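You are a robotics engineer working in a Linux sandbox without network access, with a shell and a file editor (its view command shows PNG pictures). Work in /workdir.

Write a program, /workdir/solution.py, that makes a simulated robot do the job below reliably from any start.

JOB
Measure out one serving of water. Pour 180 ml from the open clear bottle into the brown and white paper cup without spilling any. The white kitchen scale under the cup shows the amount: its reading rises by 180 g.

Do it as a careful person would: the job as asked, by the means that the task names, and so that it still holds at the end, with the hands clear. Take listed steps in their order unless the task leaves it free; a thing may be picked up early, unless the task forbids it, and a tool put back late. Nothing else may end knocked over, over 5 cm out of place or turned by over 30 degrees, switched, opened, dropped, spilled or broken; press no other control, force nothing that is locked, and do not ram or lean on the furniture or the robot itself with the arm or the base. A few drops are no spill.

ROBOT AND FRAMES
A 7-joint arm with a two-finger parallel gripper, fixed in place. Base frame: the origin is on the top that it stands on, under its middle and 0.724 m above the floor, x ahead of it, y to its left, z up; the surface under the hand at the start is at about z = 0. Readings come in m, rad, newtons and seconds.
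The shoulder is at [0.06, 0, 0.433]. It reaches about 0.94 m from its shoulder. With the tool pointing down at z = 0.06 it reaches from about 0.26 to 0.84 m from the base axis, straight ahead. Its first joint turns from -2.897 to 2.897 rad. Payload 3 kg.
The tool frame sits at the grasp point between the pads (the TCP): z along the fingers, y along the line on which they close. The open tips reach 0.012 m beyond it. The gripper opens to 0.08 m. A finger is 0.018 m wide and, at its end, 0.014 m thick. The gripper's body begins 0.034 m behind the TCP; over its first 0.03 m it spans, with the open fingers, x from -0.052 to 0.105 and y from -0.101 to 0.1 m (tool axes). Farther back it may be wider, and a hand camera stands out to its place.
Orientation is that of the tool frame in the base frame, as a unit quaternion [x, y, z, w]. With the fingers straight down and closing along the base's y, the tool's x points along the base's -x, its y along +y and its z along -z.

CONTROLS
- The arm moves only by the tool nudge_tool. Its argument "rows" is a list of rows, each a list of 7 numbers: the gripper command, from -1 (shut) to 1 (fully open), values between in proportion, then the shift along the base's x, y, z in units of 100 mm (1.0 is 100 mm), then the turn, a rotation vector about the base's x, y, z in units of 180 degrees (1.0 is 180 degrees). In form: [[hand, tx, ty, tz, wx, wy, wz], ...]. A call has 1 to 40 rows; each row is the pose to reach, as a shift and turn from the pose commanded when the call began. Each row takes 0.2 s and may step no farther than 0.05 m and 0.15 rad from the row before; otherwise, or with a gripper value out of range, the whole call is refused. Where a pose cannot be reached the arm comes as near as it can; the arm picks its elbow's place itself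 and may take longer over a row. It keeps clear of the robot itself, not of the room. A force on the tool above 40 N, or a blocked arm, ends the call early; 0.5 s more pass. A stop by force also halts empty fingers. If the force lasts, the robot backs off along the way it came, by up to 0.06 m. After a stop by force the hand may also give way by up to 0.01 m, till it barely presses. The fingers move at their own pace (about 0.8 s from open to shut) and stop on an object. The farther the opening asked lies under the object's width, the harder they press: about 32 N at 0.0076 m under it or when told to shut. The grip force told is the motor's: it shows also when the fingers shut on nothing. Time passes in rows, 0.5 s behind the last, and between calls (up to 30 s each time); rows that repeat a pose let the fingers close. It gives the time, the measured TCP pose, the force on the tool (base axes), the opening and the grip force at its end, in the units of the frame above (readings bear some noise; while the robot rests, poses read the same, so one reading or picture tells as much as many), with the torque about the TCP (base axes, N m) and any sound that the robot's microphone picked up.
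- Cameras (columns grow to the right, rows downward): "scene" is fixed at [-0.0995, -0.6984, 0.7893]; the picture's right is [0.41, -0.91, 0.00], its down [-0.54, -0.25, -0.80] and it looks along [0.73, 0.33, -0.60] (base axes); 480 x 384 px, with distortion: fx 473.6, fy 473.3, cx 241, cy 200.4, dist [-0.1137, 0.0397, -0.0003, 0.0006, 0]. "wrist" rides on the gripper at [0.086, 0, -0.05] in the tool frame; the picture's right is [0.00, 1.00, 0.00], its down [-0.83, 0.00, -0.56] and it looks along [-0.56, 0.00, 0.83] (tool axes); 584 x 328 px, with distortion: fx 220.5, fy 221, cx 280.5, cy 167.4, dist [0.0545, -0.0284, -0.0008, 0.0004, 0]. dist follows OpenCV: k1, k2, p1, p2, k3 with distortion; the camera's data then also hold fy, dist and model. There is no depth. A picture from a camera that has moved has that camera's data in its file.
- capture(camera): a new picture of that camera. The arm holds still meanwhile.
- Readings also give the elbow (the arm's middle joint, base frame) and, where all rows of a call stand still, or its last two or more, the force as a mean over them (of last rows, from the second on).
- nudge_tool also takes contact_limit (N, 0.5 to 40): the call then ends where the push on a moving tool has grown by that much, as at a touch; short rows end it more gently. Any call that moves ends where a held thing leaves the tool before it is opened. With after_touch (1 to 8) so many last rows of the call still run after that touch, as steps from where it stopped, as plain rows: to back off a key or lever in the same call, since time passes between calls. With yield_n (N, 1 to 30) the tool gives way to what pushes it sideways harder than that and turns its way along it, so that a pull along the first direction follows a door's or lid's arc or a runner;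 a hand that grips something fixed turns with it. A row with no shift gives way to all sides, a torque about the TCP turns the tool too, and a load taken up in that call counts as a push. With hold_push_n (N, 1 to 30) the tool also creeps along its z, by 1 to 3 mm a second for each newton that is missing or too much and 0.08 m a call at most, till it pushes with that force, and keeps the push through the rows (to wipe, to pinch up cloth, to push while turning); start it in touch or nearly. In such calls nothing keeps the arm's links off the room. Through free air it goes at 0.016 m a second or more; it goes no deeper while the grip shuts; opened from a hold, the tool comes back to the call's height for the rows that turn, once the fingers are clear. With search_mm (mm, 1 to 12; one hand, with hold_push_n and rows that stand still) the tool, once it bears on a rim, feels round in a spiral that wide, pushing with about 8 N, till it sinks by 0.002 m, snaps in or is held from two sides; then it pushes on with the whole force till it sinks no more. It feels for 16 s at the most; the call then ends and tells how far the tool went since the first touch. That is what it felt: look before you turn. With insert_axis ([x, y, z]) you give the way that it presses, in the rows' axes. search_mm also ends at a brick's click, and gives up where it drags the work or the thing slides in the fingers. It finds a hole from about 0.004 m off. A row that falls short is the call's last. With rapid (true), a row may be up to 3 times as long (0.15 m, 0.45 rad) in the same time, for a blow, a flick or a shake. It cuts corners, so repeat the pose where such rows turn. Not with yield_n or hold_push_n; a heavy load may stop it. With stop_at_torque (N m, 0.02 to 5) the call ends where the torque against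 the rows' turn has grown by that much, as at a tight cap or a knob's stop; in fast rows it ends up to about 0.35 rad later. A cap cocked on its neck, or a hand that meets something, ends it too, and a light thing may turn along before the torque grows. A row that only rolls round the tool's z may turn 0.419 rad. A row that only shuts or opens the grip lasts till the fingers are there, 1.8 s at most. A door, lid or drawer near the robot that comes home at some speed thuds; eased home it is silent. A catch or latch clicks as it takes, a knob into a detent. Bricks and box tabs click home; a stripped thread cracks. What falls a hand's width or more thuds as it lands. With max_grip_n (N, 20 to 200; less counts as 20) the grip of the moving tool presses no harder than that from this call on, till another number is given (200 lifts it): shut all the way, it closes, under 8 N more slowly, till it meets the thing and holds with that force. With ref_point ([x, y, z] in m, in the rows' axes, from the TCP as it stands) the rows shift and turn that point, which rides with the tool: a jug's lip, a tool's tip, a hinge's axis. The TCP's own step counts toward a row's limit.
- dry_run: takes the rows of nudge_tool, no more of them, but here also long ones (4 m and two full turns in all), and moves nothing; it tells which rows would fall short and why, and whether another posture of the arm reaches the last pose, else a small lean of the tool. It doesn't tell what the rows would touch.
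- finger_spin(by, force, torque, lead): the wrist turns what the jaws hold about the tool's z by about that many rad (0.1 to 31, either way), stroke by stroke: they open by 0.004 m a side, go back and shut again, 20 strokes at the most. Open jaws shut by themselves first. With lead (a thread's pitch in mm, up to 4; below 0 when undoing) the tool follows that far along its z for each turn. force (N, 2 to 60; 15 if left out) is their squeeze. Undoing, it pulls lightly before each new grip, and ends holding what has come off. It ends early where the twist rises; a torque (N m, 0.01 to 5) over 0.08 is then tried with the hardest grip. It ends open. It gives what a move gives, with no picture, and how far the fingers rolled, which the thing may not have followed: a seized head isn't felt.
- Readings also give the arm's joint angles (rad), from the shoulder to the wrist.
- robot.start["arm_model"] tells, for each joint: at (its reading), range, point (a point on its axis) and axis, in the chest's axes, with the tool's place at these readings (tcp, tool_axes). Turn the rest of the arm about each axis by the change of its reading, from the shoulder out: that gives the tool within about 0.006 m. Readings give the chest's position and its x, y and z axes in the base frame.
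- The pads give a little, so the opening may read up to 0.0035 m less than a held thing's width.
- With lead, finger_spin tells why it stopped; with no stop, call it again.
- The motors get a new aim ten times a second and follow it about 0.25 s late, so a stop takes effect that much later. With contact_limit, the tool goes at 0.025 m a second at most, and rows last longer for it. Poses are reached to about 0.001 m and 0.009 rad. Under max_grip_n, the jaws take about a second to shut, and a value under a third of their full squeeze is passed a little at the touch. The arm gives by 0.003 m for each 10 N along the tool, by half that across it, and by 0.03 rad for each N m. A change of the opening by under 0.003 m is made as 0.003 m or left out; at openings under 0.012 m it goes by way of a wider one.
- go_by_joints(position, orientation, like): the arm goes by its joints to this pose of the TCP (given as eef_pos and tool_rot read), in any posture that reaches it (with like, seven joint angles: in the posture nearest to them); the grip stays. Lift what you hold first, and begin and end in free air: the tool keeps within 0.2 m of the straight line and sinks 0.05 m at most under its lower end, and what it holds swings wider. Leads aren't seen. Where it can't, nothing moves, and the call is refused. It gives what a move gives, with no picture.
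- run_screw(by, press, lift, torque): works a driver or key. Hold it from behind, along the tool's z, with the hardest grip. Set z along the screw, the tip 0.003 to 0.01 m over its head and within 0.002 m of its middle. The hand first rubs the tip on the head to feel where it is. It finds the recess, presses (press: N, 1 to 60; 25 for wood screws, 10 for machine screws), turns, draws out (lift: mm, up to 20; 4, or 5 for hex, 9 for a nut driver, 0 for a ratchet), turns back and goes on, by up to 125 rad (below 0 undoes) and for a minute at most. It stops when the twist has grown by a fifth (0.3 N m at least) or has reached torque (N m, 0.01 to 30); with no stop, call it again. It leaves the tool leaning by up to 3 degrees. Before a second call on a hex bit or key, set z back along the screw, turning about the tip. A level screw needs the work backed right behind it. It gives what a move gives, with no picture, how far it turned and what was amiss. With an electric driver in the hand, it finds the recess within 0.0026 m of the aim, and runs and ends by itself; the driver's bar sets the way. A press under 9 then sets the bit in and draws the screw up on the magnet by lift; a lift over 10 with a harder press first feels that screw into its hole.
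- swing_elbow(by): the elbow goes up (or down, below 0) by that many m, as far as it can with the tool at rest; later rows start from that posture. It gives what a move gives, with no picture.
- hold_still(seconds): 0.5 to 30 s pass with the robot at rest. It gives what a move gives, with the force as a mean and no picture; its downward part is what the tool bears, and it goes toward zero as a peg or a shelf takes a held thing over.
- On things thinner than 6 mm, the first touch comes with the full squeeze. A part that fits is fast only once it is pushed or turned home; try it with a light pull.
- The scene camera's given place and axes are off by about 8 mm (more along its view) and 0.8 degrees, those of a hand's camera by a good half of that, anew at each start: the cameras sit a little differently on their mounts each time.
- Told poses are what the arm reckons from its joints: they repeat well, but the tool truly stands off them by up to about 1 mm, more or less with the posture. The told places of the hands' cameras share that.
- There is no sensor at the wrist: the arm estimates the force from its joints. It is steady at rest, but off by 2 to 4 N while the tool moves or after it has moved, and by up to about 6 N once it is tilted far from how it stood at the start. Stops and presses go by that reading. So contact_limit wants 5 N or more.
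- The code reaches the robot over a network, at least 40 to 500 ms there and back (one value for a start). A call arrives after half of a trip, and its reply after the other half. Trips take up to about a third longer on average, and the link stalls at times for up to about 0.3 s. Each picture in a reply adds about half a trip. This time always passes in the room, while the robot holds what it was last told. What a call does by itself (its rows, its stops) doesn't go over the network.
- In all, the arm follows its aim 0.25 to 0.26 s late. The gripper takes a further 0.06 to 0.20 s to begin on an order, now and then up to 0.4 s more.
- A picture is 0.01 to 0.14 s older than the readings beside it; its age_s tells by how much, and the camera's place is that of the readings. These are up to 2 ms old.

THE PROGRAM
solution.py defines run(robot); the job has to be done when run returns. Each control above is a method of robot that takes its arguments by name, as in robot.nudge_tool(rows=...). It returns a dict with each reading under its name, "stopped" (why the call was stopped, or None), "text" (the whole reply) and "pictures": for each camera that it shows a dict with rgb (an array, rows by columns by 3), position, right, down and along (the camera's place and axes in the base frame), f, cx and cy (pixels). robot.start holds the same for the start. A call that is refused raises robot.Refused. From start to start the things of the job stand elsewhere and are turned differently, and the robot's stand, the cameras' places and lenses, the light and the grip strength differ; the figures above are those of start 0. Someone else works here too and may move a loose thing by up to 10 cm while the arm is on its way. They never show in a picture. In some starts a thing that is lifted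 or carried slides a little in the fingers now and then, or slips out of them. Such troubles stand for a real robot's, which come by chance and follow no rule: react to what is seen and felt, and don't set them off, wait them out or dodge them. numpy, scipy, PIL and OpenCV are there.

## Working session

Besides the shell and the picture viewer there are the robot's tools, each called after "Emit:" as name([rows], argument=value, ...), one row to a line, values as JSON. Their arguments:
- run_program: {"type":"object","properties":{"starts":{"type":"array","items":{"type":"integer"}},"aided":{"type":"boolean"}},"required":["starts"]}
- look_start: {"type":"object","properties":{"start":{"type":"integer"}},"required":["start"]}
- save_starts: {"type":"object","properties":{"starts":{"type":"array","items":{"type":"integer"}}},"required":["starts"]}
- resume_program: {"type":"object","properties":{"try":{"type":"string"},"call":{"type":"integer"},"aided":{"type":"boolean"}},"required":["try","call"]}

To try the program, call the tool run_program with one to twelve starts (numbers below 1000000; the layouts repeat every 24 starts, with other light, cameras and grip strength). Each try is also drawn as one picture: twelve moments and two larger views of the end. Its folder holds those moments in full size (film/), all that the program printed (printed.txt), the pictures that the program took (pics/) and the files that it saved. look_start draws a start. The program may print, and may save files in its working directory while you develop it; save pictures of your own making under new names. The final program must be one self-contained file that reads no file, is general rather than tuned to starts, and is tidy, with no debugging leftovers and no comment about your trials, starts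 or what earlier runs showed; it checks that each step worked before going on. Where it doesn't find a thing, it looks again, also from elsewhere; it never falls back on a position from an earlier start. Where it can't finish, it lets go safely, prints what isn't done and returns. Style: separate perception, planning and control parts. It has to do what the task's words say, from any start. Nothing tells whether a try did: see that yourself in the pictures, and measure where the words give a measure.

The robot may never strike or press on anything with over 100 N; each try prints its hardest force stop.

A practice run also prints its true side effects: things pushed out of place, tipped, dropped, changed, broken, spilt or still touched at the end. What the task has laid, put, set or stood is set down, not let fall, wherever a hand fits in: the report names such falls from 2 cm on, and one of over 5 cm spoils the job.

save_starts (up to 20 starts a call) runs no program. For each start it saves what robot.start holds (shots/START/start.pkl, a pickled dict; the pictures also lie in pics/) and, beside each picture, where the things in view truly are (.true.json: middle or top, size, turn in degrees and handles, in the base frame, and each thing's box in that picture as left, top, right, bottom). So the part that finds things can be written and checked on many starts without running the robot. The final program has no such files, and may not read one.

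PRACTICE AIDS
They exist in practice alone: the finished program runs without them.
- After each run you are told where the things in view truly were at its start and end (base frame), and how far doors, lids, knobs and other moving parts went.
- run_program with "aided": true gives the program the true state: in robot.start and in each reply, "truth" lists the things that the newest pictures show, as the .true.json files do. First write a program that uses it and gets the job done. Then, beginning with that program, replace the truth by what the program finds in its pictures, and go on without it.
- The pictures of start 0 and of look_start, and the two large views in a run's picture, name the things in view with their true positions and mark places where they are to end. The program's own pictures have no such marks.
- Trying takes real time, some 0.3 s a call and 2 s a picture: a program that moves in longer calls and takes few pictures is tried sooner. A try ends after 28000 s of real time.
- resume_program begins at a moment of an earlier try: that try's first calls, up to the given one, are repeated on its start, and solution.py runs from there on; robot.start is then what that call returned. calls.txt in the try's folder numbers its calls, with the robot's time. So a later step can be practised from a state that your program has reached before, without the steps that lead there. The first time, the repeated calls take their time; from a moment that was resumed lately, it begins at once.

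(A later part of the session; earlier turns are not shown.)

```bash
cd /workdir; python3 - <<'E'
import json,pickle,numpy as np
from PIL import Image,ImageDraw
for i in range(40):
    s=pickle.load(open(f'shots/{i}/start.pkl','rb'))
    t=json.load(open(f'shots/{i}/pics/000_scene.true.json'))['things']
    d={x['name']:x for x in t}
    b=d.get('water bottle');c=d.get('paper cup')
    print(i,np.round(s['eef_pos'],2),s['tool_rot'],np.round(s['pictures']['scene']['position'],2),b and (b['centre'],b['size']),c and (c['centre'],c['size'][2],c['yaw']), s['pictures']['scene']['rgb'].shape[:2], s['pictures']['wrist']['f'])
for k in range(4):
    im=Image.new('RGB',(480*4,384*3))
    for j in range(12):
        i=k*12+j
        if i>=40: break
        p=Image.open(f'shots/{i}/pics/000_scene.png'); ImageDraw.Draw(p).text((5,5),str(i),fill=(255,0,0))
        im.paste(p,((j%4)*480,(j//4)*384))
    im.save(f'/tmp/m{k}.png')
E
```

```text
0 [ 0.2  -0.35  0.37] [0.0, 1.0, 0.0, 0.0] [-0.1  -0.7   0.79] ([0.433, -0.444, 0.107], [0.064, 0.064, 0.213]) ([0.659, -0.648, 0.074], 0.112, -45.0) (384, 480) 220.5
1 [ 0.21 -0.41  0.44] [0.0, 1.0, 0.0, 0.0] [ 0.37 -0.54  1.07] ([0.358, -0.502, 0.107], [0.064, 0.064, 0.213]) ([0.659, -0.648, 0.074], 0.112, -45.0) (384, 480) 220.5
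2 [ 0.32 -0.43  0.41] [-0.002, 1.0, -0.001, 0.001] [ 0.22 -0.64  0.66] ([0.516, -0.423, 0.107], [0.064, 0.064, 0.213]) ([0.659, -0.647, 0.074], 0.112, -45.0) (384, 480) 220.5
3 [ 0.31 -0.45  0.36] [0.0, 1.0, 0.0, 0.0] [0.65 0.81 1.  ] ([0.554, -0.435, 0.107], [0.064, 0.064, 0.213]) ([0.659, -0.647, 0.074], 0.112, -45.0) (384, 480) 220.5
4 [ 0.28 -0.36  0.41] [0.0, 1.0, 0.0, 0.001] [ 0.45 -0.31  1.06] ([0.448, -0.365, 0.107], [0.064, 0.064, 0.213]) ([0.659, -0.647, 0.074], 0.112, -45.0) (384, 480) 220.5
5 [ 0.19 -0.46  0.39] [0.0, 1.0, 0.0, 0.0] [0.4  0.49 0.67] ([0.345, -0.369, 0.107], [0.064, 0.064, 0.213]) ([0.659, -0.647, 0.074], 0.112, -45.0) (384, 480) 220.5
6 [ 0.1  -0.47  0.43] [-0.001, 1.0, 0.0, 0.0] [ 0.76 -0.15  0.88] ([0.408, -0.481, 0.107], [0.064, 0.064, 0.213]) ([0.659, -0.647, 0.074], 0.112, -45.0) (384, 480) 220.5
7 [0.37 0.24 0.39] [0.001, 1.0, 0.001, 0.0] [ 0.05 -0.5   0.82] ([0.604, 0.032, 0.107], [0.064, 0.064, 0.213]) ([0.974, 0.008, 0.074], 0.112, 0.0) (384, 480) 220.5
8 [ 0.17 -0.48  0.37] [0.001, 1.0, 0.0, 0.001] [ 0.5  -0.45  1.06] ([0.494, -0.396, 0.107], [0.064, 0.064, 0.213]) ([0.659, -0.647, 0.074], 0.112, -45.0) (384, 480) 220.5
9 [ 0.1  -0.55  0.42] [-0.001, 1.0, 0.0, 0.0] [ 0.44 -0.44  1.06] ([0.461, -0.505, 0.107], [0.064, 0.064, 0.213]) ([0.659, -0.647, 0.074], 0.112, -45.0) (384, 480) 220.5
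10 [ 0.09 -0.45  0.46] [0.0, 1.0, 0.0, 0.0] [ 0.39 -0.29  1.13] ([0.369, -0.276, 0.107], [0.064, 0.064, 0.213]) ([0.659, -0.647, 0.074], 0.112, -45.0) (384, 480) 220.5
11 [ 0.41 -0.17  0.46] [0.001, 1.0, 0.001, 0.001] [ 0.22 -0.64  0.82] ([0.422, -0.464, 0.107], [0.064, 0.064, 0.213]) ([0.659, -0.647, 0.074], 0.112, -45.0) (384, 480) 220.5
12 [ 0.4  -0.27  0.39] [-0.001, 1.0, 0.001, -0.001] [ 0.06 -0.68  0.83] ([0.505, -0.481, 0.107], [0.064, 0.064, 0.213]) ([0.659, -0.648, 0.074], 0.112, -45.0) (384, 480) 220.5
13 [ 0.3  -0.44  0.43] [0.0, 1.0, 0.0, 0.0] [ 0.61 -0.52  1.  ] ([0.528, -0.52, 0.107], [0.064, 0.064, 0.213]) ([0.659, -0.647, 0.074], 0.112, -45.0) (384, 480) 220.5
14 [ 0.53 -0.09  0.41] [-0.001, 1.0, 0.0, 0.0] [ 0.32 -0.34  1.11] ([0.33, -0.323, 0.107], [0.064, 0.064, 0.213]) ([0.659, -0.647, 0.074], 0.112, -45.0) (384, 480) 220.5
15 [ 0.01 -0.4   0.47] [0.0, 1.0, 0.0, 0.0] [-0.22 -1.4   0.87] ([0.402, -0.499, 0.107], [0.064, 0.064, 0.213]) ([0.659, -0.648, 0.074], 0.112, -45.0) (384, 480) 220.5
16 [ 0.01 -0.53  0.45] [-0.001, 1.0, 0.0, 0.0] [0.4  0.49 0.66] ([0.323, -0.416, 0.107], [0.064, 0.064, 0.213]) ([0.659, -0.647, 0.074], 0.112, -45.0) (384, 480) 220.5
17 [ 0.13 -0.49  0.44] [0.0, 1.0, 0.001, 0.0] [0.4  0.49 0.83] ([0.503, -0.491, 0.107], [0.064, 0.064, 0.213]) ([0.659, -0.647, 0.074], 0.112, -45.0) (384, 480) 220.5
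18 [ 0.39 -0.14  0.38] [0.0, 1.0, 0.0, 0.0] [ 0.5  -0.63  1.04] ([0.519, -0.584, 0.107], [0.064, 0.064, 0.213]) ([0.659, -0.647, 0.074], 0.112, -45.0) (384, 480) 220.5
19 [ 0.04 -0.47  0.37] [0.0, 1.0, 0.0, 0.0] [ 0.56 -0.4   1.07] ([0.471, -0.375, 0.107], [0.064, 0.064, 0.213]) ([0.659, -0.647, 0.074], 0.112, -45.0) (384, 480) 220.5
20 [0.5  0.14 0.4 ] [0.0, 1.0, 0.0, 0.0] [0.79 0.   1.02] ([0.74, 0.057, 0.107], [0.064, 0.064, 0.213]) ([0.974, 0.008, 0.074], 0.112, 0.0) (384, 480) 220.5
21 [ 0.37 -0.09  0.43] [-0.001, 1.0, 0.0, 0.0] [0.5  0.14 0.88] ([0.383, -0.52, 0.107], [0.064, 0.064, 0.213]) ([0.659, -0.648, 0.074], 0.112, -45.0) (384, 480) 220.5
22 [0.46 0.14 0.42] [0.0, 1.0, 0.0, 0.0] [0.83 0.06 1.04] ([0.748, 0.079, 0.107], [0.064, 0.064, 0.213]) ([0.974, 0.008, 0.074], 0.112, 0.0) (384, 480) 220.5
23 [ 0.02 -0.55  0.42] [0.0, 1.0, 0.0, 0.0] [ 0.41 -0.41  1.12] ([0.358, -0.438, 0.107], [0.064, 0.064, 0.213]) ([0.659, -0.647, 0.074], 0.112, -45.0) (384, 480) 220.5
24 [ 0.19 -0.52  0.41] [0.0, 1.0, -0.001, 0.0] [ 0.51 -0.47  1.07] ([0.433, -0.444, 0.107], [0.064, 0.064, 0.213]) ([0.659, -0.647, 0.074], 0.112, -45.0) (384, 480) 220.5
25 [ 0.2  -0.32  0.43] [0.001, 1.0, 0.0, 0.0] [ 0.38 -0.53  1.07] ([0.358, -0.502, 0.107], [0.064, 0.064, 0.213]) ([0.659, -0.647, 0.074], 0.112, -45.0) (384, 480) 220.5
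26 [ 0.33 -0.36  0.46] [0.0, 1.0, 0.0, 0.0] [ 1.03 -0.04  0.64] ([0.516, -0.423, 0.107], [0.064, 0.064, 0.213]) ([0.659, -0.648, 0.074], 0.112, -45.0) (384, 480) 220.5
27 [ 0.42 -0.06  0.4 ] [-0.001, 1.0, 0.0, 0.0] [ 0.06 -0.64  0.66] ([0.554, -0.435, 0.107], [0.064, 0.064, 0.213]) ([0.659, -0.647, 0.074], 0.112, -45.0) (384, 480) 220.5
28 [ 0.14 -0.52  0.47] [-0.001, 1.0, -0.001, 0.001] [0.45 0.34 1.07] ([0.448, -0.365, 0.107], [0.064, 0.064, 0.213]) ([0.659, -0.647, 0.074], 0.112, -45.0) (384, 480) 220.5
29 [ 0.41 -0.07  0.41] [0.0, 1.0, 0.0, 0.0] [ 0.06 -0.65  0.82] ([0.345, -0.369, 0.107], [0.064, 0.064, 0.213]) ([0.659, -0.647, 0.074], 0.112, -45.0) (384, 480) 220.5
30 [ 0.42 -0.24  0.46] [0.0, 1.0, 0.0, 0.0] [ 0.35 -0.41  1.03] ([0.408, -0.481, 0.107], [0.064, 0.064, 0.213]) ([0.659, -0.647, 0.074], 0.112, -45.0) (384, 480) 220.5
31 [ 0.33 -0.24  0.47] [0.0, 1.0, 0.0, 0.001] [0.05 0.64 0.66] ([0.604, 0.032, 0.107], [0.064, 0.064, 0.213]) ([0.974, 0.008, 0.074], 0.112, 0.0) (384, 480) 220.5
32 [ 0.46 -0.18  0.4 ] [-0.001, 1.0, 0.0, 0.0] [ 0.47 -0.45  1.05] ([0.494, -0.396, 0.107], [0.064, 0.064, 0.213]) ([0.659, -0.647, 0.074], 0.112, -45.0) (384, 480) 220.5
33 [ 0.43 -0.21  0.42] [0.0, 1.0, 0.0, 0.0] [ 0.21 -0.79  0.87] ([0.461, -0.505, 0.107], [0.064, 0.064, 0.213]) ([0.659, -0.648, 0.074], 0.112, -45.0) (384, 480) 220.5
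34 [0.39 0.01 0.46] [0.0, 1.0, 0.0, 0.0] [ 0.4  -0.3   1.13] ([0.369, -0.276, 0.107], [0.064, 0.064, 0.213]) ([0.659, -0.647, 0.074], 0.112, -45.0) (384, 480) 220.5
35 [ 0.18 -0.4   0.44] [-0.001, 1.0, 0.0, -0.002] [ 0.22 -0.64  0.66] ([0.422, -0.465, 0.107], [0.064, 0.064, 0.213]) ([0.659, -0.648, 0.074], 0.112, -45.0) (384, 480) 220.5
36 [ 0.31 -0.38  0.45] [-0.002, 1.0, 0.0, -0.001] [ 0.08 -0.82  0.8 ] ([0.505, -0.481, 0.107], [0.064, 0.064, 0.213]) ([0.659, -0.647, 0.074], 0.112, -45.0) (384, 480) 220.5
37 [ 0.   -0.38  0.41] [-0.001, 1.0, -0.001, 0.0] [ 0.59 -0.46  1.1 ] ([0.528, -0.52, 0.107], [0.064, 0.064, 0.213]) ([0.659, -0.647, 0.074], 0.112, -45.0) (384, 480) 220.5
38 [ 0.5  -0.07  0.41] [-0.001, 1.0, 0.0, 0.0] [-0.04 -0.65  0.84] ([0.33, -0.323, 0.107], [0.064, 0.064, 0.213]) ([0.659, -0.647, 0.074], 0.112, -45.0) (384, 480) 220.5
39 [ 0.26 -0.43  0.44] [0.0, 1.0, 0.0, 0.001] [ 0.93 -0.2   0.81] ([0.402, -0.499, 0.107], [0.064, 0.064, 0.213]) ([0.659, -0.647, 0.074], 0.112, -45.0) (384, 480) 220.5
```

View /tmp/m0.png

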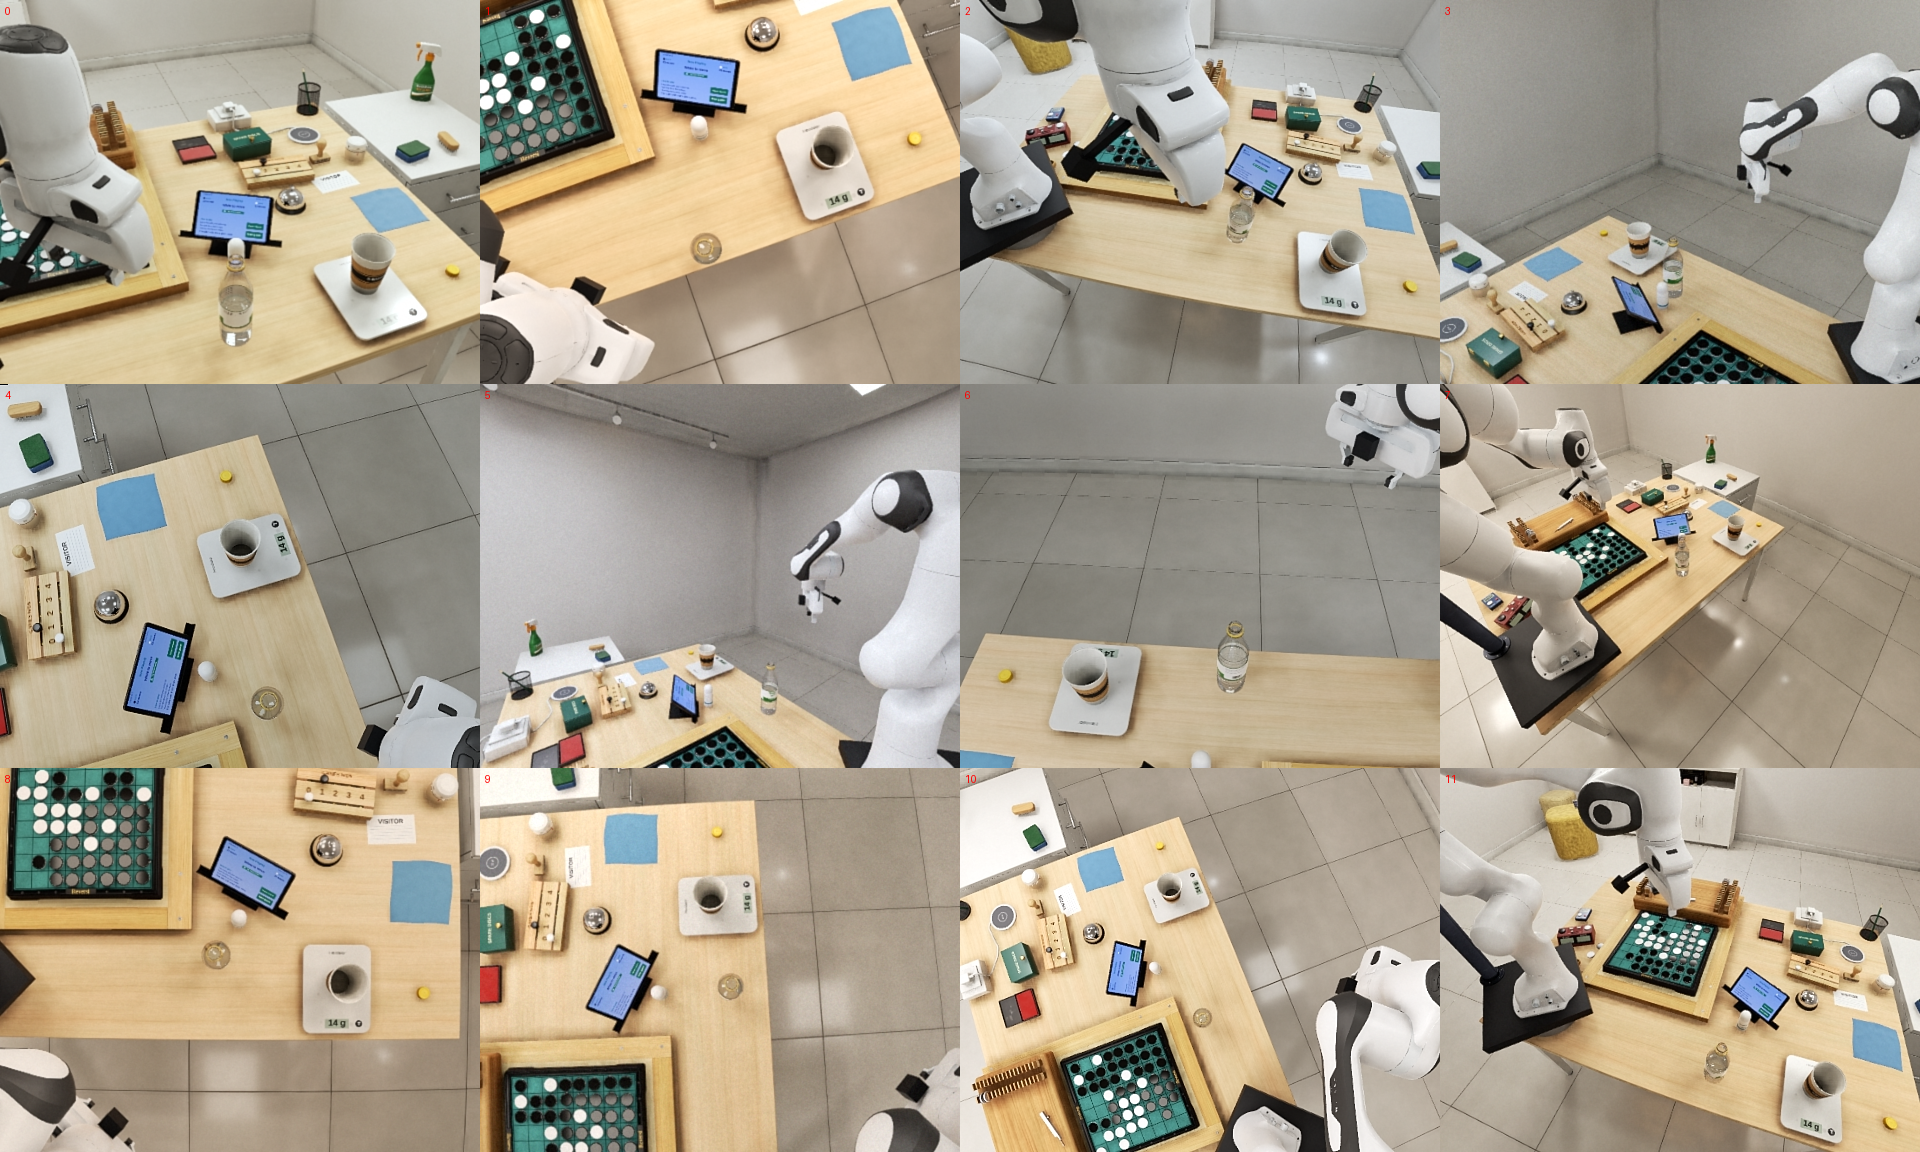

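View /tmp/m1.png

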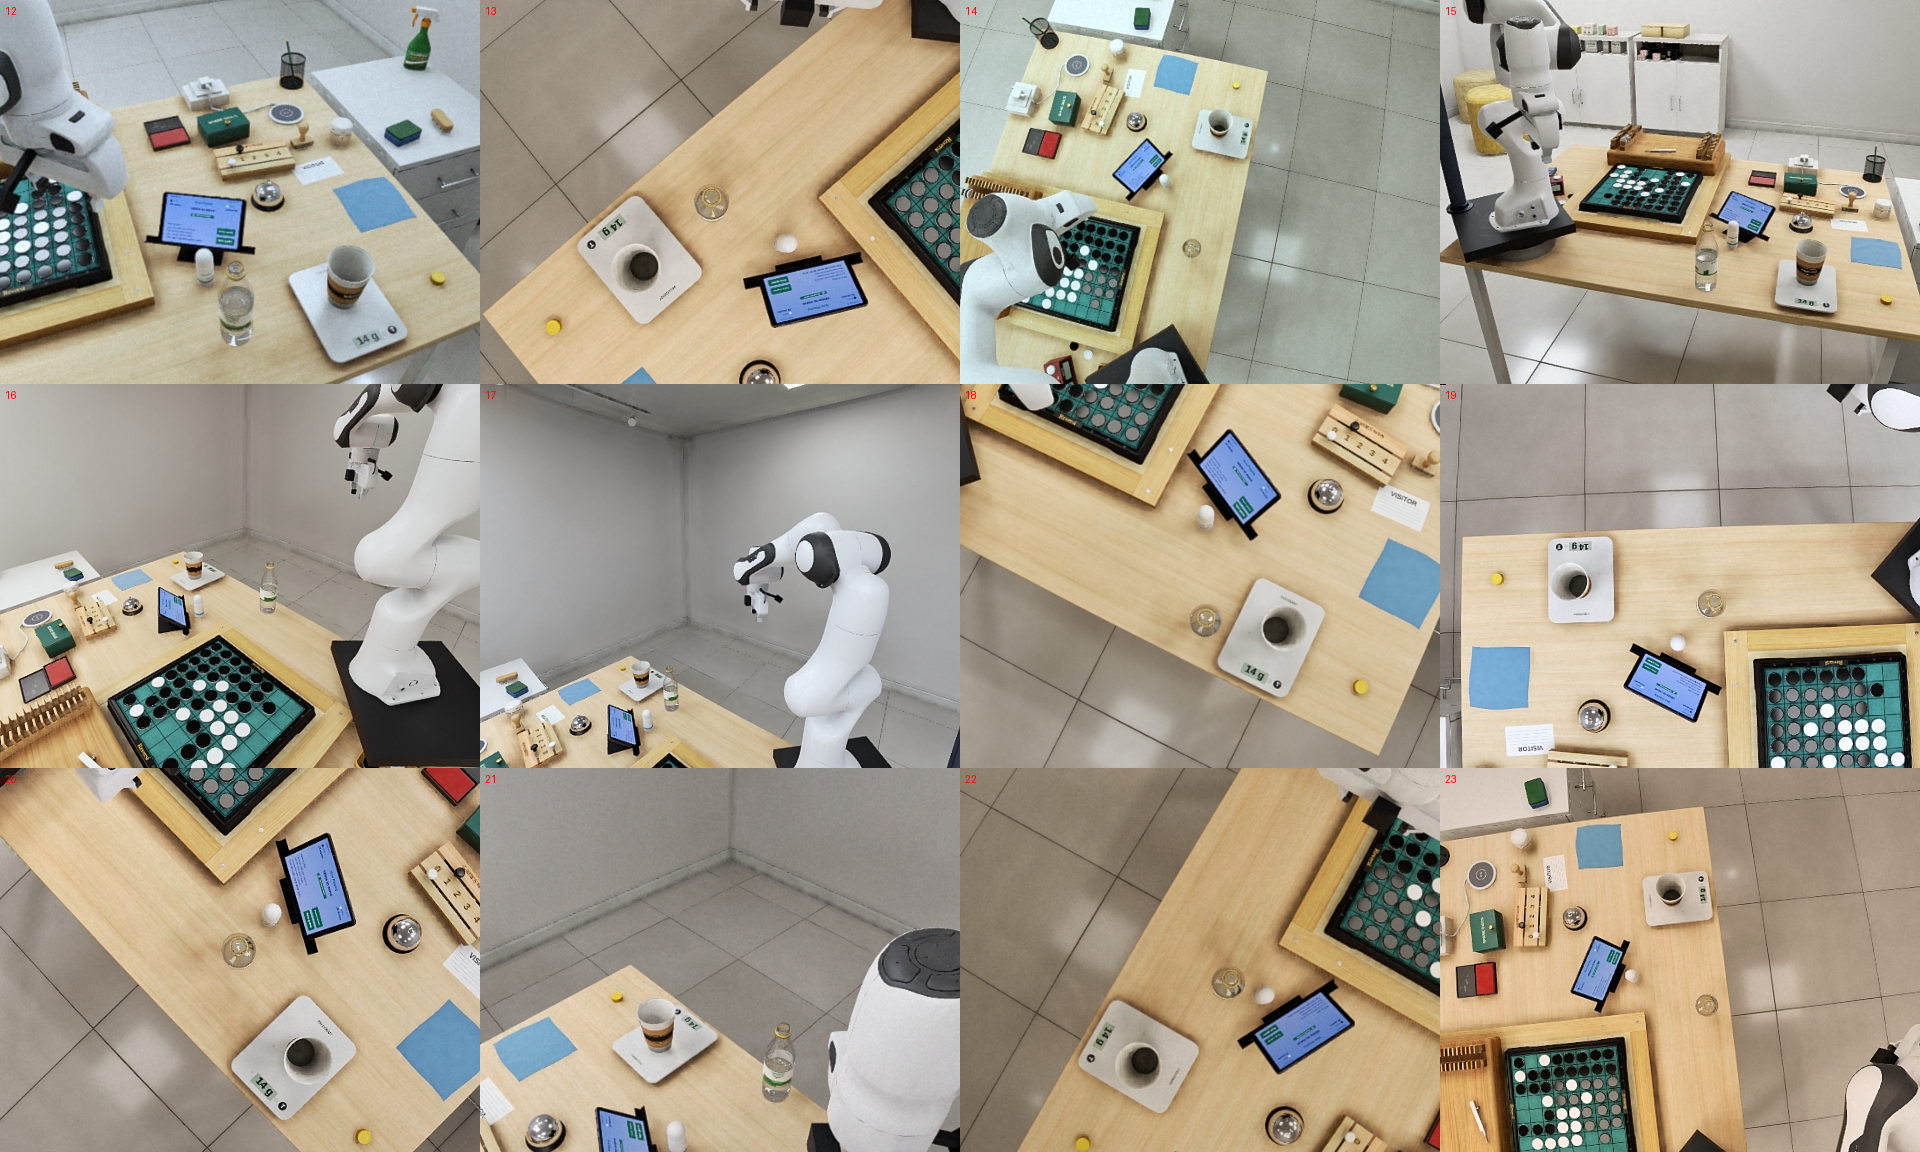

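```bash
cd /workdir; mkdir -p dev; cat > dev/kin.py <<'E'
import numpy as np, pickle
from scipy.spatial.transform import Rotation as Rot
class Arm:
    def __init__(s, start):
        m=start['arm_model']
        s.q0=np.array(m['at']); s.lim=np.array(m['range'])
        C=np.array(start['chest axes']).T; c=np.array(start['chest position'])
        s.pt=np.array(m['point'])@C.T+c; s.ax=np.array(m['axis'])@C.T
        s.ax/=np.linalg.norm(s.ax,axis=1)[:,None]
        s.p0=C@np.array(m['tcp'])+c; s.R0=C@np.array(m['tool_axes']).T
    def fk(s,q):
        R=np.eye(3); t=np.zeros(3); pts=[]; axs=[]
        for i in range(7):
            pts.append(R@s.pt[i]+t); axs.append(R@s.ax[i])
            a=s.ax[i]; th=q[i]-s.q0[i]
            K=np.array([[0,-a[2],a[1]],[a[2],0,-a[0]],[-a[1],a[0],0]])
            Ri=np.eye(3)+np.sin(th)*K+(1-np.cos(th))*K@K
            t=t+R@(s.pt[i]-Ri@s.pt[i]); R=R@Ri
        return R@s.p0+t,R@s.R0,np.array(pts),np.array(axs)
    def ik(s,p,R,q,it=60,margin=0.05):
        q=np.array(q,float)
        for k in range(it):
            pp,RR,pts,axs=s.fk(q)
            e=np.r_[p-pp,0.3*Rot.from_matrix(R@RR.T).as_rotvec()]
            if np.linalg.norm(e)<2e-4: return q,True
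            J=np.r_[np.cross(axs,pp-pts).T,0.3*axs.T]
            dq=J.T@np.linalg.solve(J@J.T+1e-4*np.eye(6),e)
            dq*=min(1,0.4/np.abs(dq).max())
            q=np.clip(q+dq,s.lim[:,0]+margin,s.lim[:,1]-margin)
        return q,False
E
python3 - <<'E'
import sys; sys.path.insert(0,'dev')
from kin import *
np.set_printoptions(precision=3,suppress=True)
s=pickle.load(open('shots/0/start.pkl','rb')); A=Arm(s)
p,R,pts,axs=A.fk(np.zeros(7)); print(p,R,pts,axs,sep='\n')
s2=pickle.load(open('shots/7/start.pkl','rb')); print(A.fk(s2['joint angles'])[0],s2['eef_pos'],s2['joint angles'])
from PIL import Image
im=Image.new('RGB',(584*3,328*3))
for j,i in enumerate([1,2,3,12,13,17,18,20,22]):
    im.paste(Image.open(f'shots/{i}/pics/000_wrist.png'),((j%3)*584,(j//3)*328))
im.save('/tmp/a.png')
E
```

```text
[-0.028 -0.     1.34 ]
[[ 1. -0.  0.]
 [ 0.  1.  0.]
 [-0. -0.  1.]]
[[ 0.06  -0.     0.433]
 [ 0.06  -0.     0.433]
 [ 0.06  -0.     0.749]
 [ 0.142 -0.     0.749]
 [ 0.06  -0.     1.133]
 [ 0.06  -0.     1.133]
 [-0.028 -0.     1.24 ]]
[[ 0.  0.  1.]
 [-0.  1.  0.]
 [ 0.  0.  1.]
 [-0.  1. -0.]
 [-0.  0.  1.]
 [-0.  1. -0.]
 [ 0.  0.  1.]]
[0.372 0.239 0.393] [0.372, 0.2393, 0.3936] [0.602, -0.429, 0.051, 2.615, 0.028, 0.955, 0.634]
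```

View /tmp/a.png

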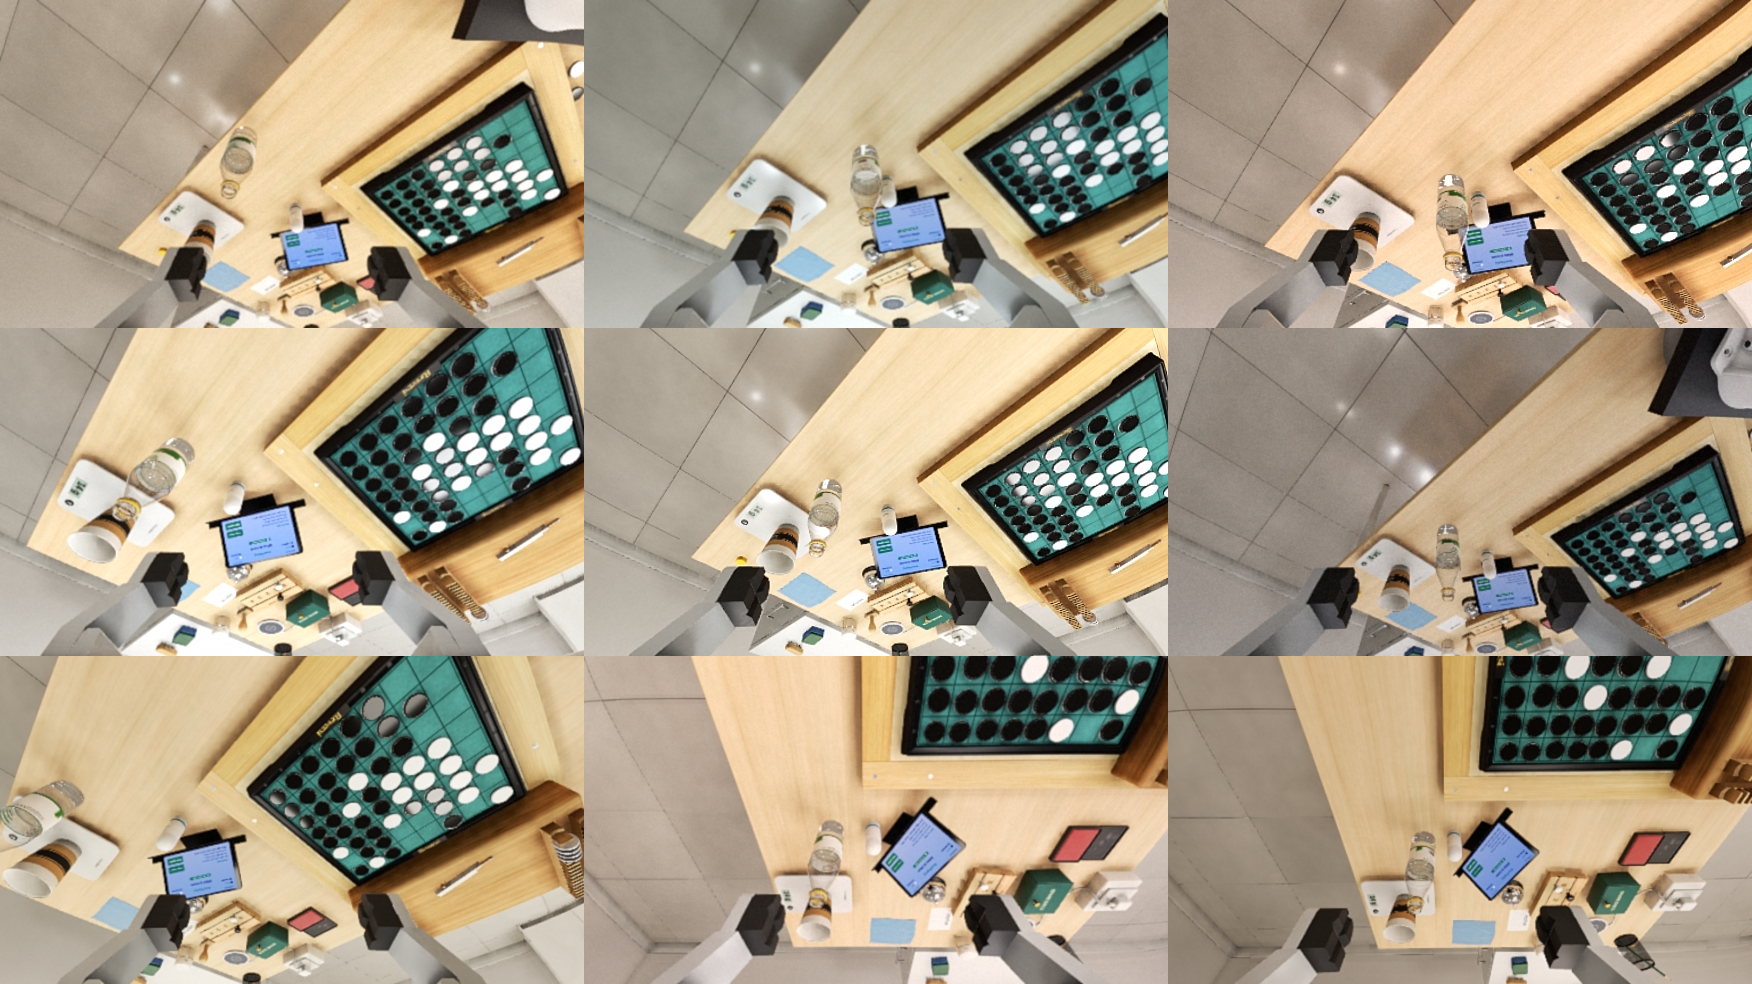

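```bash
cd /workdir; cat > dev/explore_ik.py <<'E'
import sys; sys.path.insert(0,'dev')
from kin import *
np.set_printoptions(precision=2,suppress=True,linewidth=200)
s=pickle.load(open('shots/7/start.pkl','rb')); A=Arm(s)
rng=np.random.default_rng(0)
def side(az):
    z=np.array([np.cos(az),np.sin(az),0]); x=np.array([0,0,1.]); return np.c_[x,np.cross(z,x),z]
def pourR(psi,phi,th):
    R=side(psi-np.pi/2)
    R=Rot.from_rotvec(R[:,2]*-th).as_matrix()@R
    sg=1
    R2=Rot.from_rotvec(R[:,0]*phi).as_matrix()@R
    if R2[2,2]>0: R2=Rot.from_rotvec(-R[:,0]*phi).as_matrix()@R
    return R2
def sols(p,R,n=40):
    out=[]
    for k in range(n):
        q=np.array([rng.uniform(-1,1),rng.uniform(0,1.2),rng.uniform(-1,1),rng.uniform(.5,2.5),rng.uniform(-2.8,2.8),rng.uniform(-.4,2),rng.uniform(-3.5,2)])
        q,ok=A.ik(p,R,q)
        if ok and abs(q[2])<1.6 and q[1]>-0.5: out.append(q)
    return sorted(out,key=lambda q:(round(q[4]/1.5),q[2]))
if __name__=='__main__':
  d=np.radians
  for psi,phi in [(55,20),(40,25)]:
    R=pourR(d(psi),d(phi),d(85)); mouth=np.array([0.974,0.008,0.16])-0.015*np.array([np.cos(d(psi)),np.sin(d(psi)),0])
    p=mouth-0.115*R[:,0]
    print('pour',psi,phi,p,R[:,2])
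    for q in sols(p,R)[::3]: print('  ',q,A.fk(q)[2][3])
  for b in [(0.45,0.066),(0.75,0.08)]:
    for az in (-20,10,45):
        print('grasp',b,az)
        for q in sols(np.r_[b,0.1],side(d(az)))[::4]: print('  ',q,A.fk(q)[2][3],A.fk(q)[2][4])
E
python3 dev/explore_ik.py
```

```text
pour 55 20 [ 0.9  -0.1   0.15] [ 0.79 -0.51 -0.34]
   [-0.23  1.19  0.24  1.14 -2.28  0.66 -2.29] [ 0.38 -0.05  0.47]
   [-0.47  1.29  0.63  1.18 -2.51  0.81 -2.46] [ 0.37 -0.1   0.46]
   [ 0.31  1.34 -0.71  1.05 -1.67  0.25 -2.04] [0.38 0.05 0.45]
   [ 0.05  1.2  -0.22  1.09 -2.02  0.47 -2.14] [ 0.38 -0.    0.47]
   [-0.05  1.19 -0.05  1.11 -2.12  0.55 -2.19] [ 0.38 -0.02  0.48]
   [-0.19  1.19  0.18  1.13 -2.25  0.64 -2.27] [ 0.38 -0.05  0.48]
pour 40 25 [ 0.87 -0.08  0.15] [ 0.61 -0.67 -0.42]
   [ 0.43  1.27 -0.71  1.24 -1.1   0.39 -2.43] [0.37 0.09 0.47]
   [ 0.29  1.18 -0.46  1.22 -1.38  0.52 -2.37] [0.38 0.06 0.48]
   [ 0.14  1.14 -0.23  1.22 -1.58  0.64 -2.35] [0.38 0.03 0.49]
   [-0.19  1.14  0.29  1.23 -1.96  0.89 -2.41] [ 0.38 -0.04  0.49]
grasp (0.45, 0.066) -20
   [ 0.29  0.89  0.24  2.61 -2.29  1.94  0.13] [0.34 0.1  0.57] [0.26 0.15 0.19]
   [-0.1   1.    0.45  2.65 -2.57  2.14 -0.09] [0.37 0.01 0.54] [0.25 0.13 0.19]
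   [ 1.1   0.92 -0.3   2.56 -1.94  1.45  0.37] [0.22 0.26 0.56] [0.27 0.17 0.18]
   [ 0.49  0.87  0.11  2.6  -2.19  1.83  0.2 ] [0.31 0.15 0.58] [0.26 0.15 0.19]
   [-0.87  1.42  0.57  2.66  2.7   2.2  -0.88] [ 0.3  -0.22  0.41] [0.23 0.07 0.16]
   [-0.78  1.37  0.57  2.67  2.81  2.24 -0.79] [ 0.32 -0.2   0.43] [0.23 0.08 0.16]
grasp (0.45, 0.066) 10
   [ 1.4   1.2  -0.49  2.65 -2.26  1.6   0.79] [0.15 0.31 0.48] [0.24 0.09 0.16]
   [ 0.69  0.95 -0.22  2.72 -2.72  1.98  0.37] [0.31 0.18 0.55] [0.24 0.06 0.18]
   [ 0.58  0.93 -0.17  2.73 -2.81  2.02  0.29] [0.32 0.15 0.56] [0.24 0.05 0.18]
   [ 0.58  0.93 -0.17  2.73 -2.81  2.02  0.29] [0.32 0.15 0.56] [0.24 0.05 0.18]
   [ 0.58  0.93 -0.17  2.73 -2.81  2.02  0.29] [0.32 0.15 0.56] [0.24 0.05 0.18]
   [-1.79  1.68  0.61  2.58  1.93  0.9  -1.12] [ 0.04 -0.31  0.33] [ 0.26 -0.05  0.14]
   [-0.23  0.93  0.16  2.73  2.8   2.01 -0.28] [ 0.36 -0.06  0.56] [0.25 0.01 0.18]
grasp (0.45, 0.066) 45
   [ 1.16  1.46 -0.61  2.64 -2.81  2.31  0.85] [0.23 0.27 0.4 ] [ 0.26 -0.03  0.16]
   [ 1.16  1.46 -0.61  2.64 -2.81  2.31  0.85] [0.23 0.27 0.4 ] [ 0.26 -0.03  0.16]
   [ 0.07  0.9  -0.29  2.57  2.18  1.93 -0.11] [ 0.36 -0.    0.57] [ 0.31 -0.09  0.19]
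   [-0.12  0.87 -0.16  2.56  2.09  1.82 -0.17] [ 0.35 -0.05  0.58] [ 0.31 -0.09  0.19]
   [-0.38  0.86  0.02  2.54  1.98  1.66 -0.24] [ 0.33 -0.11  0.58] [ 0.32 -0.1   0.19]
   [-0.68  0.89  0.24  2.53  1.87  1.46 -0.3 ] [ 0.3  -0.17  0.57] [ 0.32 -0.1   0.18]
   [ 0.46  1.03 -0.52  2.61  2.46  2.17  0.09] [0.35 0.1  0.54] [ 0.3  -0.07  0.19]
grasp (0.75, 0.08) -20
   [ 0.61  1.08 -0.35  1.78 -2.3   1.14 -0.02] [0.33 0.16 0.51] [0.56 0.15 0.19]
   [ 0.38  1.03 -0.11  1.8  -2.43  1.27 -0.13] [0.35 0.11 0.53] [0.55 0.14 0.19]
   [-0.06  1.06  0.32  1.84 -2.71  1.45 -0.37] [0.38 0.01 0.52] [0.54 0.12 0.18]
   [ 1.06  1.39 -0.85  1.72 -1.97  0.76  0.21] [0.27 0.25 0.44] [0.56 0.17 0.19]
   [-0.82  1.67  0.99  1.84  2.81  1.5  -1.05] [ 0.32 -0.18  0.36] [0.53 0.08 0.14]
   [-0.82  1.67  0.99  1.84  2.81  1.5  -1.05] [ 0.32 -0.18  0.36] [0.53 0.08 0.14]
   [-0.82  1.68  0.99  1.84  2.81  1.49 -1.05] [ 0.32 -0.18  0.35] [0.53 0.08 0.14]
grasp (0.75, 0.08) 10
   [ 0.98  1.36 -0.8   1.86 -2.69  1.16  0.68] [0.29 0.23 0.44] [0.54 0.1  0.17]
   [ 0.81  1.22 -0.65  1.87 -2.81  1.23  0.53] [0.32 0.2  0.48] [0.54 0.09 0.18]
   [ 0.81  1.22 -0.65  1.87 -2.81  1.23  0.53] [0.32 0.2  0.48] [0.54 0.09 0.18]
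   [-0.37  1.08  0.43  1.87  2.81  1.23 -0.28] [ 0.37 -0.08  0.52] [0.55 0.02 0.18]
   [-0.73  1.31  0.76  1.84  2.59  1.08 -0.57] [ 0.34 -0.17  0.46] [ 0.55 -0.    0.17]
grasp (0.75, 0.08) 45
   [-0.13  1.06  0.04  1.72  2.21  1.32  0.27] [ 0.37 -0.04  0.51] [ 0.59 -0.05  0.18]
   [-0.45  1.13  0.39  1.69  1.98  1.1   0.16] [ 0.36 -0.11  0.5 ] [ 0.59 -0.06  0.19]
   [ 0.16  1.09 -0.26  1.74  2.41  1.48  0.39] [0.38 0.03 0.51] [ 0.58 -0.04  0.18]
```

```bash
cd /workdir; cat > dev/head.py <<'E'
import numpy as np, pickle, time
from scipy.spatial.transform import Rotation as Rot
E
sed -n '3,$p' dev/kin.py >> dev/head.py
cat >> dev/head.py <<'E'
d=np.radians
def side(az):
    z=np.array([np.cos(az),np.sin(az),0]); x=np.array([0,0,1.]); return np.c_[x,np.cross(z,x),z]
def down(az):
    x=-np.array([np.cos(az),np.sin(az),0]); z=np.array([0,0,-1.]); return np.c_[x,np.cross(z,x),z]
def pitched(R,a): return R@Rot.from_rotvec([0,a,0]).as_matrix()
class Rb:
    def __init__(s,robot):
        s.r=robot; s.last=robot.start; s.hand=1.0; s.shots=[]
    def pose(s): return np.array(s.last['eef_pos']),Rot.from_quat(s.last['tool_rot']).as_matrix()
    def move(s,p,R,v=0.03,w=0.1,**kw):
        p0,R0=s.pose(); dp=np.array(p)-p0; rv=Rot.from_matrix(R@R0.T).as_rotvec()
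        n=int(np.ceil(max(np.linalg.norm(dp)/v,np.linalg.norm(rv)/w,1)))
        rows=[[s.hand,*(dp*k/n*10),*(rv*k/n/np.pi)] for k in range(1,n+1)]
        s.last=s.r.nudge_tool(rows=rows,**kw); s.tell(p,R); return s.last
    def tell(s,p,R):
        p1,R1=s.pose()
        print('t',s.last['time'],'err',np.round(p1-p,4),np.round(np.degrees(Rot.from_matrix(R1@R.T).as_rotvec()),2),'q',s.last['joint angles'],s.last['stopped'],list(s.last.get('pictures',{})),'F',s.last['wrist_force'],s.last['wrist_torque'],s.last['width'])
    def joints(s,p,R,like):
        s.last=s.r.go_by_joints(position=list(map(float,p)),orientation=list(map(float,Rot.from_matrix(R).as_quat())),like=list(map(float,like))); s.tell(p,R)
    def snap(s,cam='wrist'):
        r=s.r.capture(camera=cam); s.shots.append(r); pickle.dump(s.shots,open('shots.pkl','wb')); return r
E
cat dev/head.py > solution.py; cat >> solution.py <<'E'
def run(robot):
    A=Arm(robot.start); rb=Rb(robot)
    T={t['name']:np.array(t['centre']) for t in robot.start['truth']}
    b=T['water bottle']; c=T['paper cup']; az=np.arctan2(c[1],c[0]); u=np.array([np.cos(az),np.sin(az),0]); n=np.array([-u[1],u[0],0])
    Z=np.array([0,0,1.])
    rb.move(0.45*u+0.38*Z,down(az)); print(rb.last['text']); r=rb.snap(); print(r['text'], r.keys())
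    rb.move(0.70*u+0.33*Z,down(az)); rb.snap()
    rb.move(0.82*u-0.08*n+0.28*Z,down(az)); rb.snap()
    rb.move(0.82*u-0.1*n+0.20*Z,down(az+0.3)); rb.snap()
    rb.move(0.82*u-0.08*n+0.32*Z,down(az)); 
    rb.move(0.5*u+0.4*Z,down(az)); 
    R=side(az); p=b*[1,1,0]-0.12*u+0.3*Z
    q,ok=A.ik(p,R,[az+0.8,1.0,-0.5,2.3,-2.6,1.5,0.5]); print(q,ok)
    rb.joints(p,R,q); rb.snap(); rb.snap('scene')
    for dz,dr in [(0.2,0.12),(0.12,0.12),(0.12,0.07),(0.12,0.04)]:
        rb.move(b*[1,1,0]-dr*u+dz*Z,R); rb.snap()
    rb.snap('scene')
E
```

```text
(no output)
```

Emit:
run_program(starts=[0], aided=true)

```text
start 0: the program ran to its end; ended at 30 s after 22 calls; force stops 0; side effects: none; picture: runs/003_start0/film.png
truly, at the start (base frame, m): water bottle middle [0.433, -0.444, 0.107], turned 56.0 degrees; paper cup middle [0.659, -0.648, 0.074], turned -45.0 degrees
truly, at the end (base frame, m): water bottle middle [0.433, -0.444, 0.107], turned 56.0 degrees; paper cup middle [0.659, -0.648, 0.074], turned -45.0 degrees; hand gel cap middle [0.592, -0.369, 0.081], turned -25.0 degrees; hand gel bottle middle [0.592, -0.369, 0.04], turned -25.0 degrees; tablet middle [0.682, -0.317, 0.077], turned -73.0 degrees; reversi disc middle [0.498, -0.137, 0.057], turned 133.0 degrees; tablet stand middle [0.683, -0.317, 0.051], turned -73.0 degrees; reversi disc middle [0.465, -0.106, 0.057], turned 96.0 degrees; reversi disc middle [0.527, -0.108, 0.057], turned -32.0 degrees; reversi disc middle [0.496, -0.079, 0.057], turned 59.0 degrees; kitchen scale middle [0.646, -0.66, 0.009], turned -45.0 degrees; reversi disc middle [0.556, -0.076, 0.057], turned -69.0 degrees; reversi disc middle [0.525, -0.048, 0.057], turned -52.0 degrees;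 reversi disc middle [0.374, -0.02, 0.057], turned -126.0 degrees; reversi disc middle [0.585, -0.048, 0.057], turned -106.0 degrees; kitchen scale tare button middle [0.624, -0.76, 0.019], slid to -0.0 (shut 0.0, open 0.002)
truly, parts that move: kitchen scale tare button slides from 0 (shut) to 2 (open) mm: -0 at the start, -0 to -0 on the way, -0 at the end; tablet volume plus key slides from 0 (shut) to 1 (open) mm: -0 at the start, -0 to -0 on the way, -0 at the end
t 2.3 err [-0.0001  0.0001  0.0003] [ 0.09  0.21 -0.15] q [-1.162, -0.367, 0.279, 2.583, 0.122, 0.92, -0.195] None [] F [0.0, -2.1, -0.1] [0.12, 0.0, 0.08] 0.08
time: 2.3
eef_pos: [0.3208, -0.3154, 0.3803]
tool_rot: [0.38, 0.925, 0.0, -0.002]
wrist_force: [0.0, -2.1, -0.1]
wrist_torque: [0.12, 0.0, 0.08]
width: 0.08
grasp_force: 0.1
joint angles: [-1.162, -0.367, 0.279, 2.583, 0.122, 0.92, -0.195]
elbow: [0.065, 0.0449, 0.756]
joints allow a turn about the tool's z of: [2.967, -3.665]
chest position: [-0.0001, -0.0001, 0.433]
chest axes: [[1.0, 0.0, 0.0], [0.0, 1.0, 0.0], [0.0, 0.0, 1.0]]
taken dict_keys(['stopped', 'text', 'taken', 'truth', 'pictures'])
t 5.5 err [ 0.0002 -0.0004 -0.001 ] [ 0.06 -0.15  0.  ] q [-1.127, 0.454, 0.325, 1.738, -0.164, 0.976, 0.037] None [] F [0.4, -1.5, 0.6] [0.13, 0.04, 0.09] 0.08
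t 7.9 err [0.     0.0005 0.0009] [ 0.13 -0.3   0.  ] q [-1.056, 0.997, 0.232, 0.929, -0.199, 1.234, -0.086] None [] F [-0.3, 0.0, -0.4] [-0.12, 0.0, 0.16] 0.08
t 9.9 err [-0.0007 -0.0001  0.0002] [-0.31  0.19  0.15] q [-1.084, 1.124, 0.243, 0.908, -0.248, 1.131, -0.394] None [] F [-0.8, -2.5, -1.2] [0.14, 0.01, 0.22] 0.08
t 12.1 err [ 0.0005  0.0004 -0.0005] [-0.26 -0.02  0.11] q [-1.059, 0.972, 0.258, 0.876, -0.223, 1.312, -0.08] None [] F [-0.3, -0.3, -0.4] [-0.06, 0.01, 0.08] 0.08
t 15.3 err [-0.0005 -0.     -0.0003] [ 0.11 -0.04 -0.25] q [-1.23, -0.241, 0.351, 2.407, 0.101, 0.965, -0.166] None [] F [0.1, -0.3, -0.3] [-0.07, 0.04, -0.01] 0.08
[ 0.82754869  1.05432019 -1.27296515  2.87770739 -2.81234     1.2906044
  0.96995217] False
t 21.3 err [-0.0001 -0.0002 -0.0001] [-0.06 -0.15 -0.2 ] q [0.826, 1.049, -1.272, 2.876, -2.81, 1.292, 0.965] None [] F [5.6, -3.0, 0.7] [-0.13, -0.15, -0.36] 0.08
t 23.8 err [0.0002 0.0004 0.0002] [-0.01  0.18  0.24] q [0.597, 1.204, -0.895, 2.735, -2.545, 1.419, 0.967] None [] F [5.7, -4.6, 0.6] [-0.14, 0.01, -0.15] 0.08
t 25.6 err [-0.0002 -0.0002 -0.0007] [-0.04  0.11  0.06] q [0.449, 1.346, -0.695, 2.569, -2.4, 1.492, 0.93] None [] F [5.2, -4.5, 0.5] [-0.07, 0.02, -0.19] 0.08
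t 27.2 err [ 0.     -0.0003  0.0011] [-0.04  0.11  0.06] q [0.403, 1.363, -0.775, 2.456, -2.484, 1.414, 0.911] None [] F [5.9, -4.7, 1.7] [-0.07, 0.05, -0.24] 0.08
t 28.6 err [ 0.0002  0.0001 -0.0003] [ 0.16 -0.24 -0.27] q [0.365, 1.372, -0.805, 2.374, -2.515, 1.365, 0.897] None [] F [5.9, -4.0, 2.4] [0.06, 0.1, -0.32] 0.08
```

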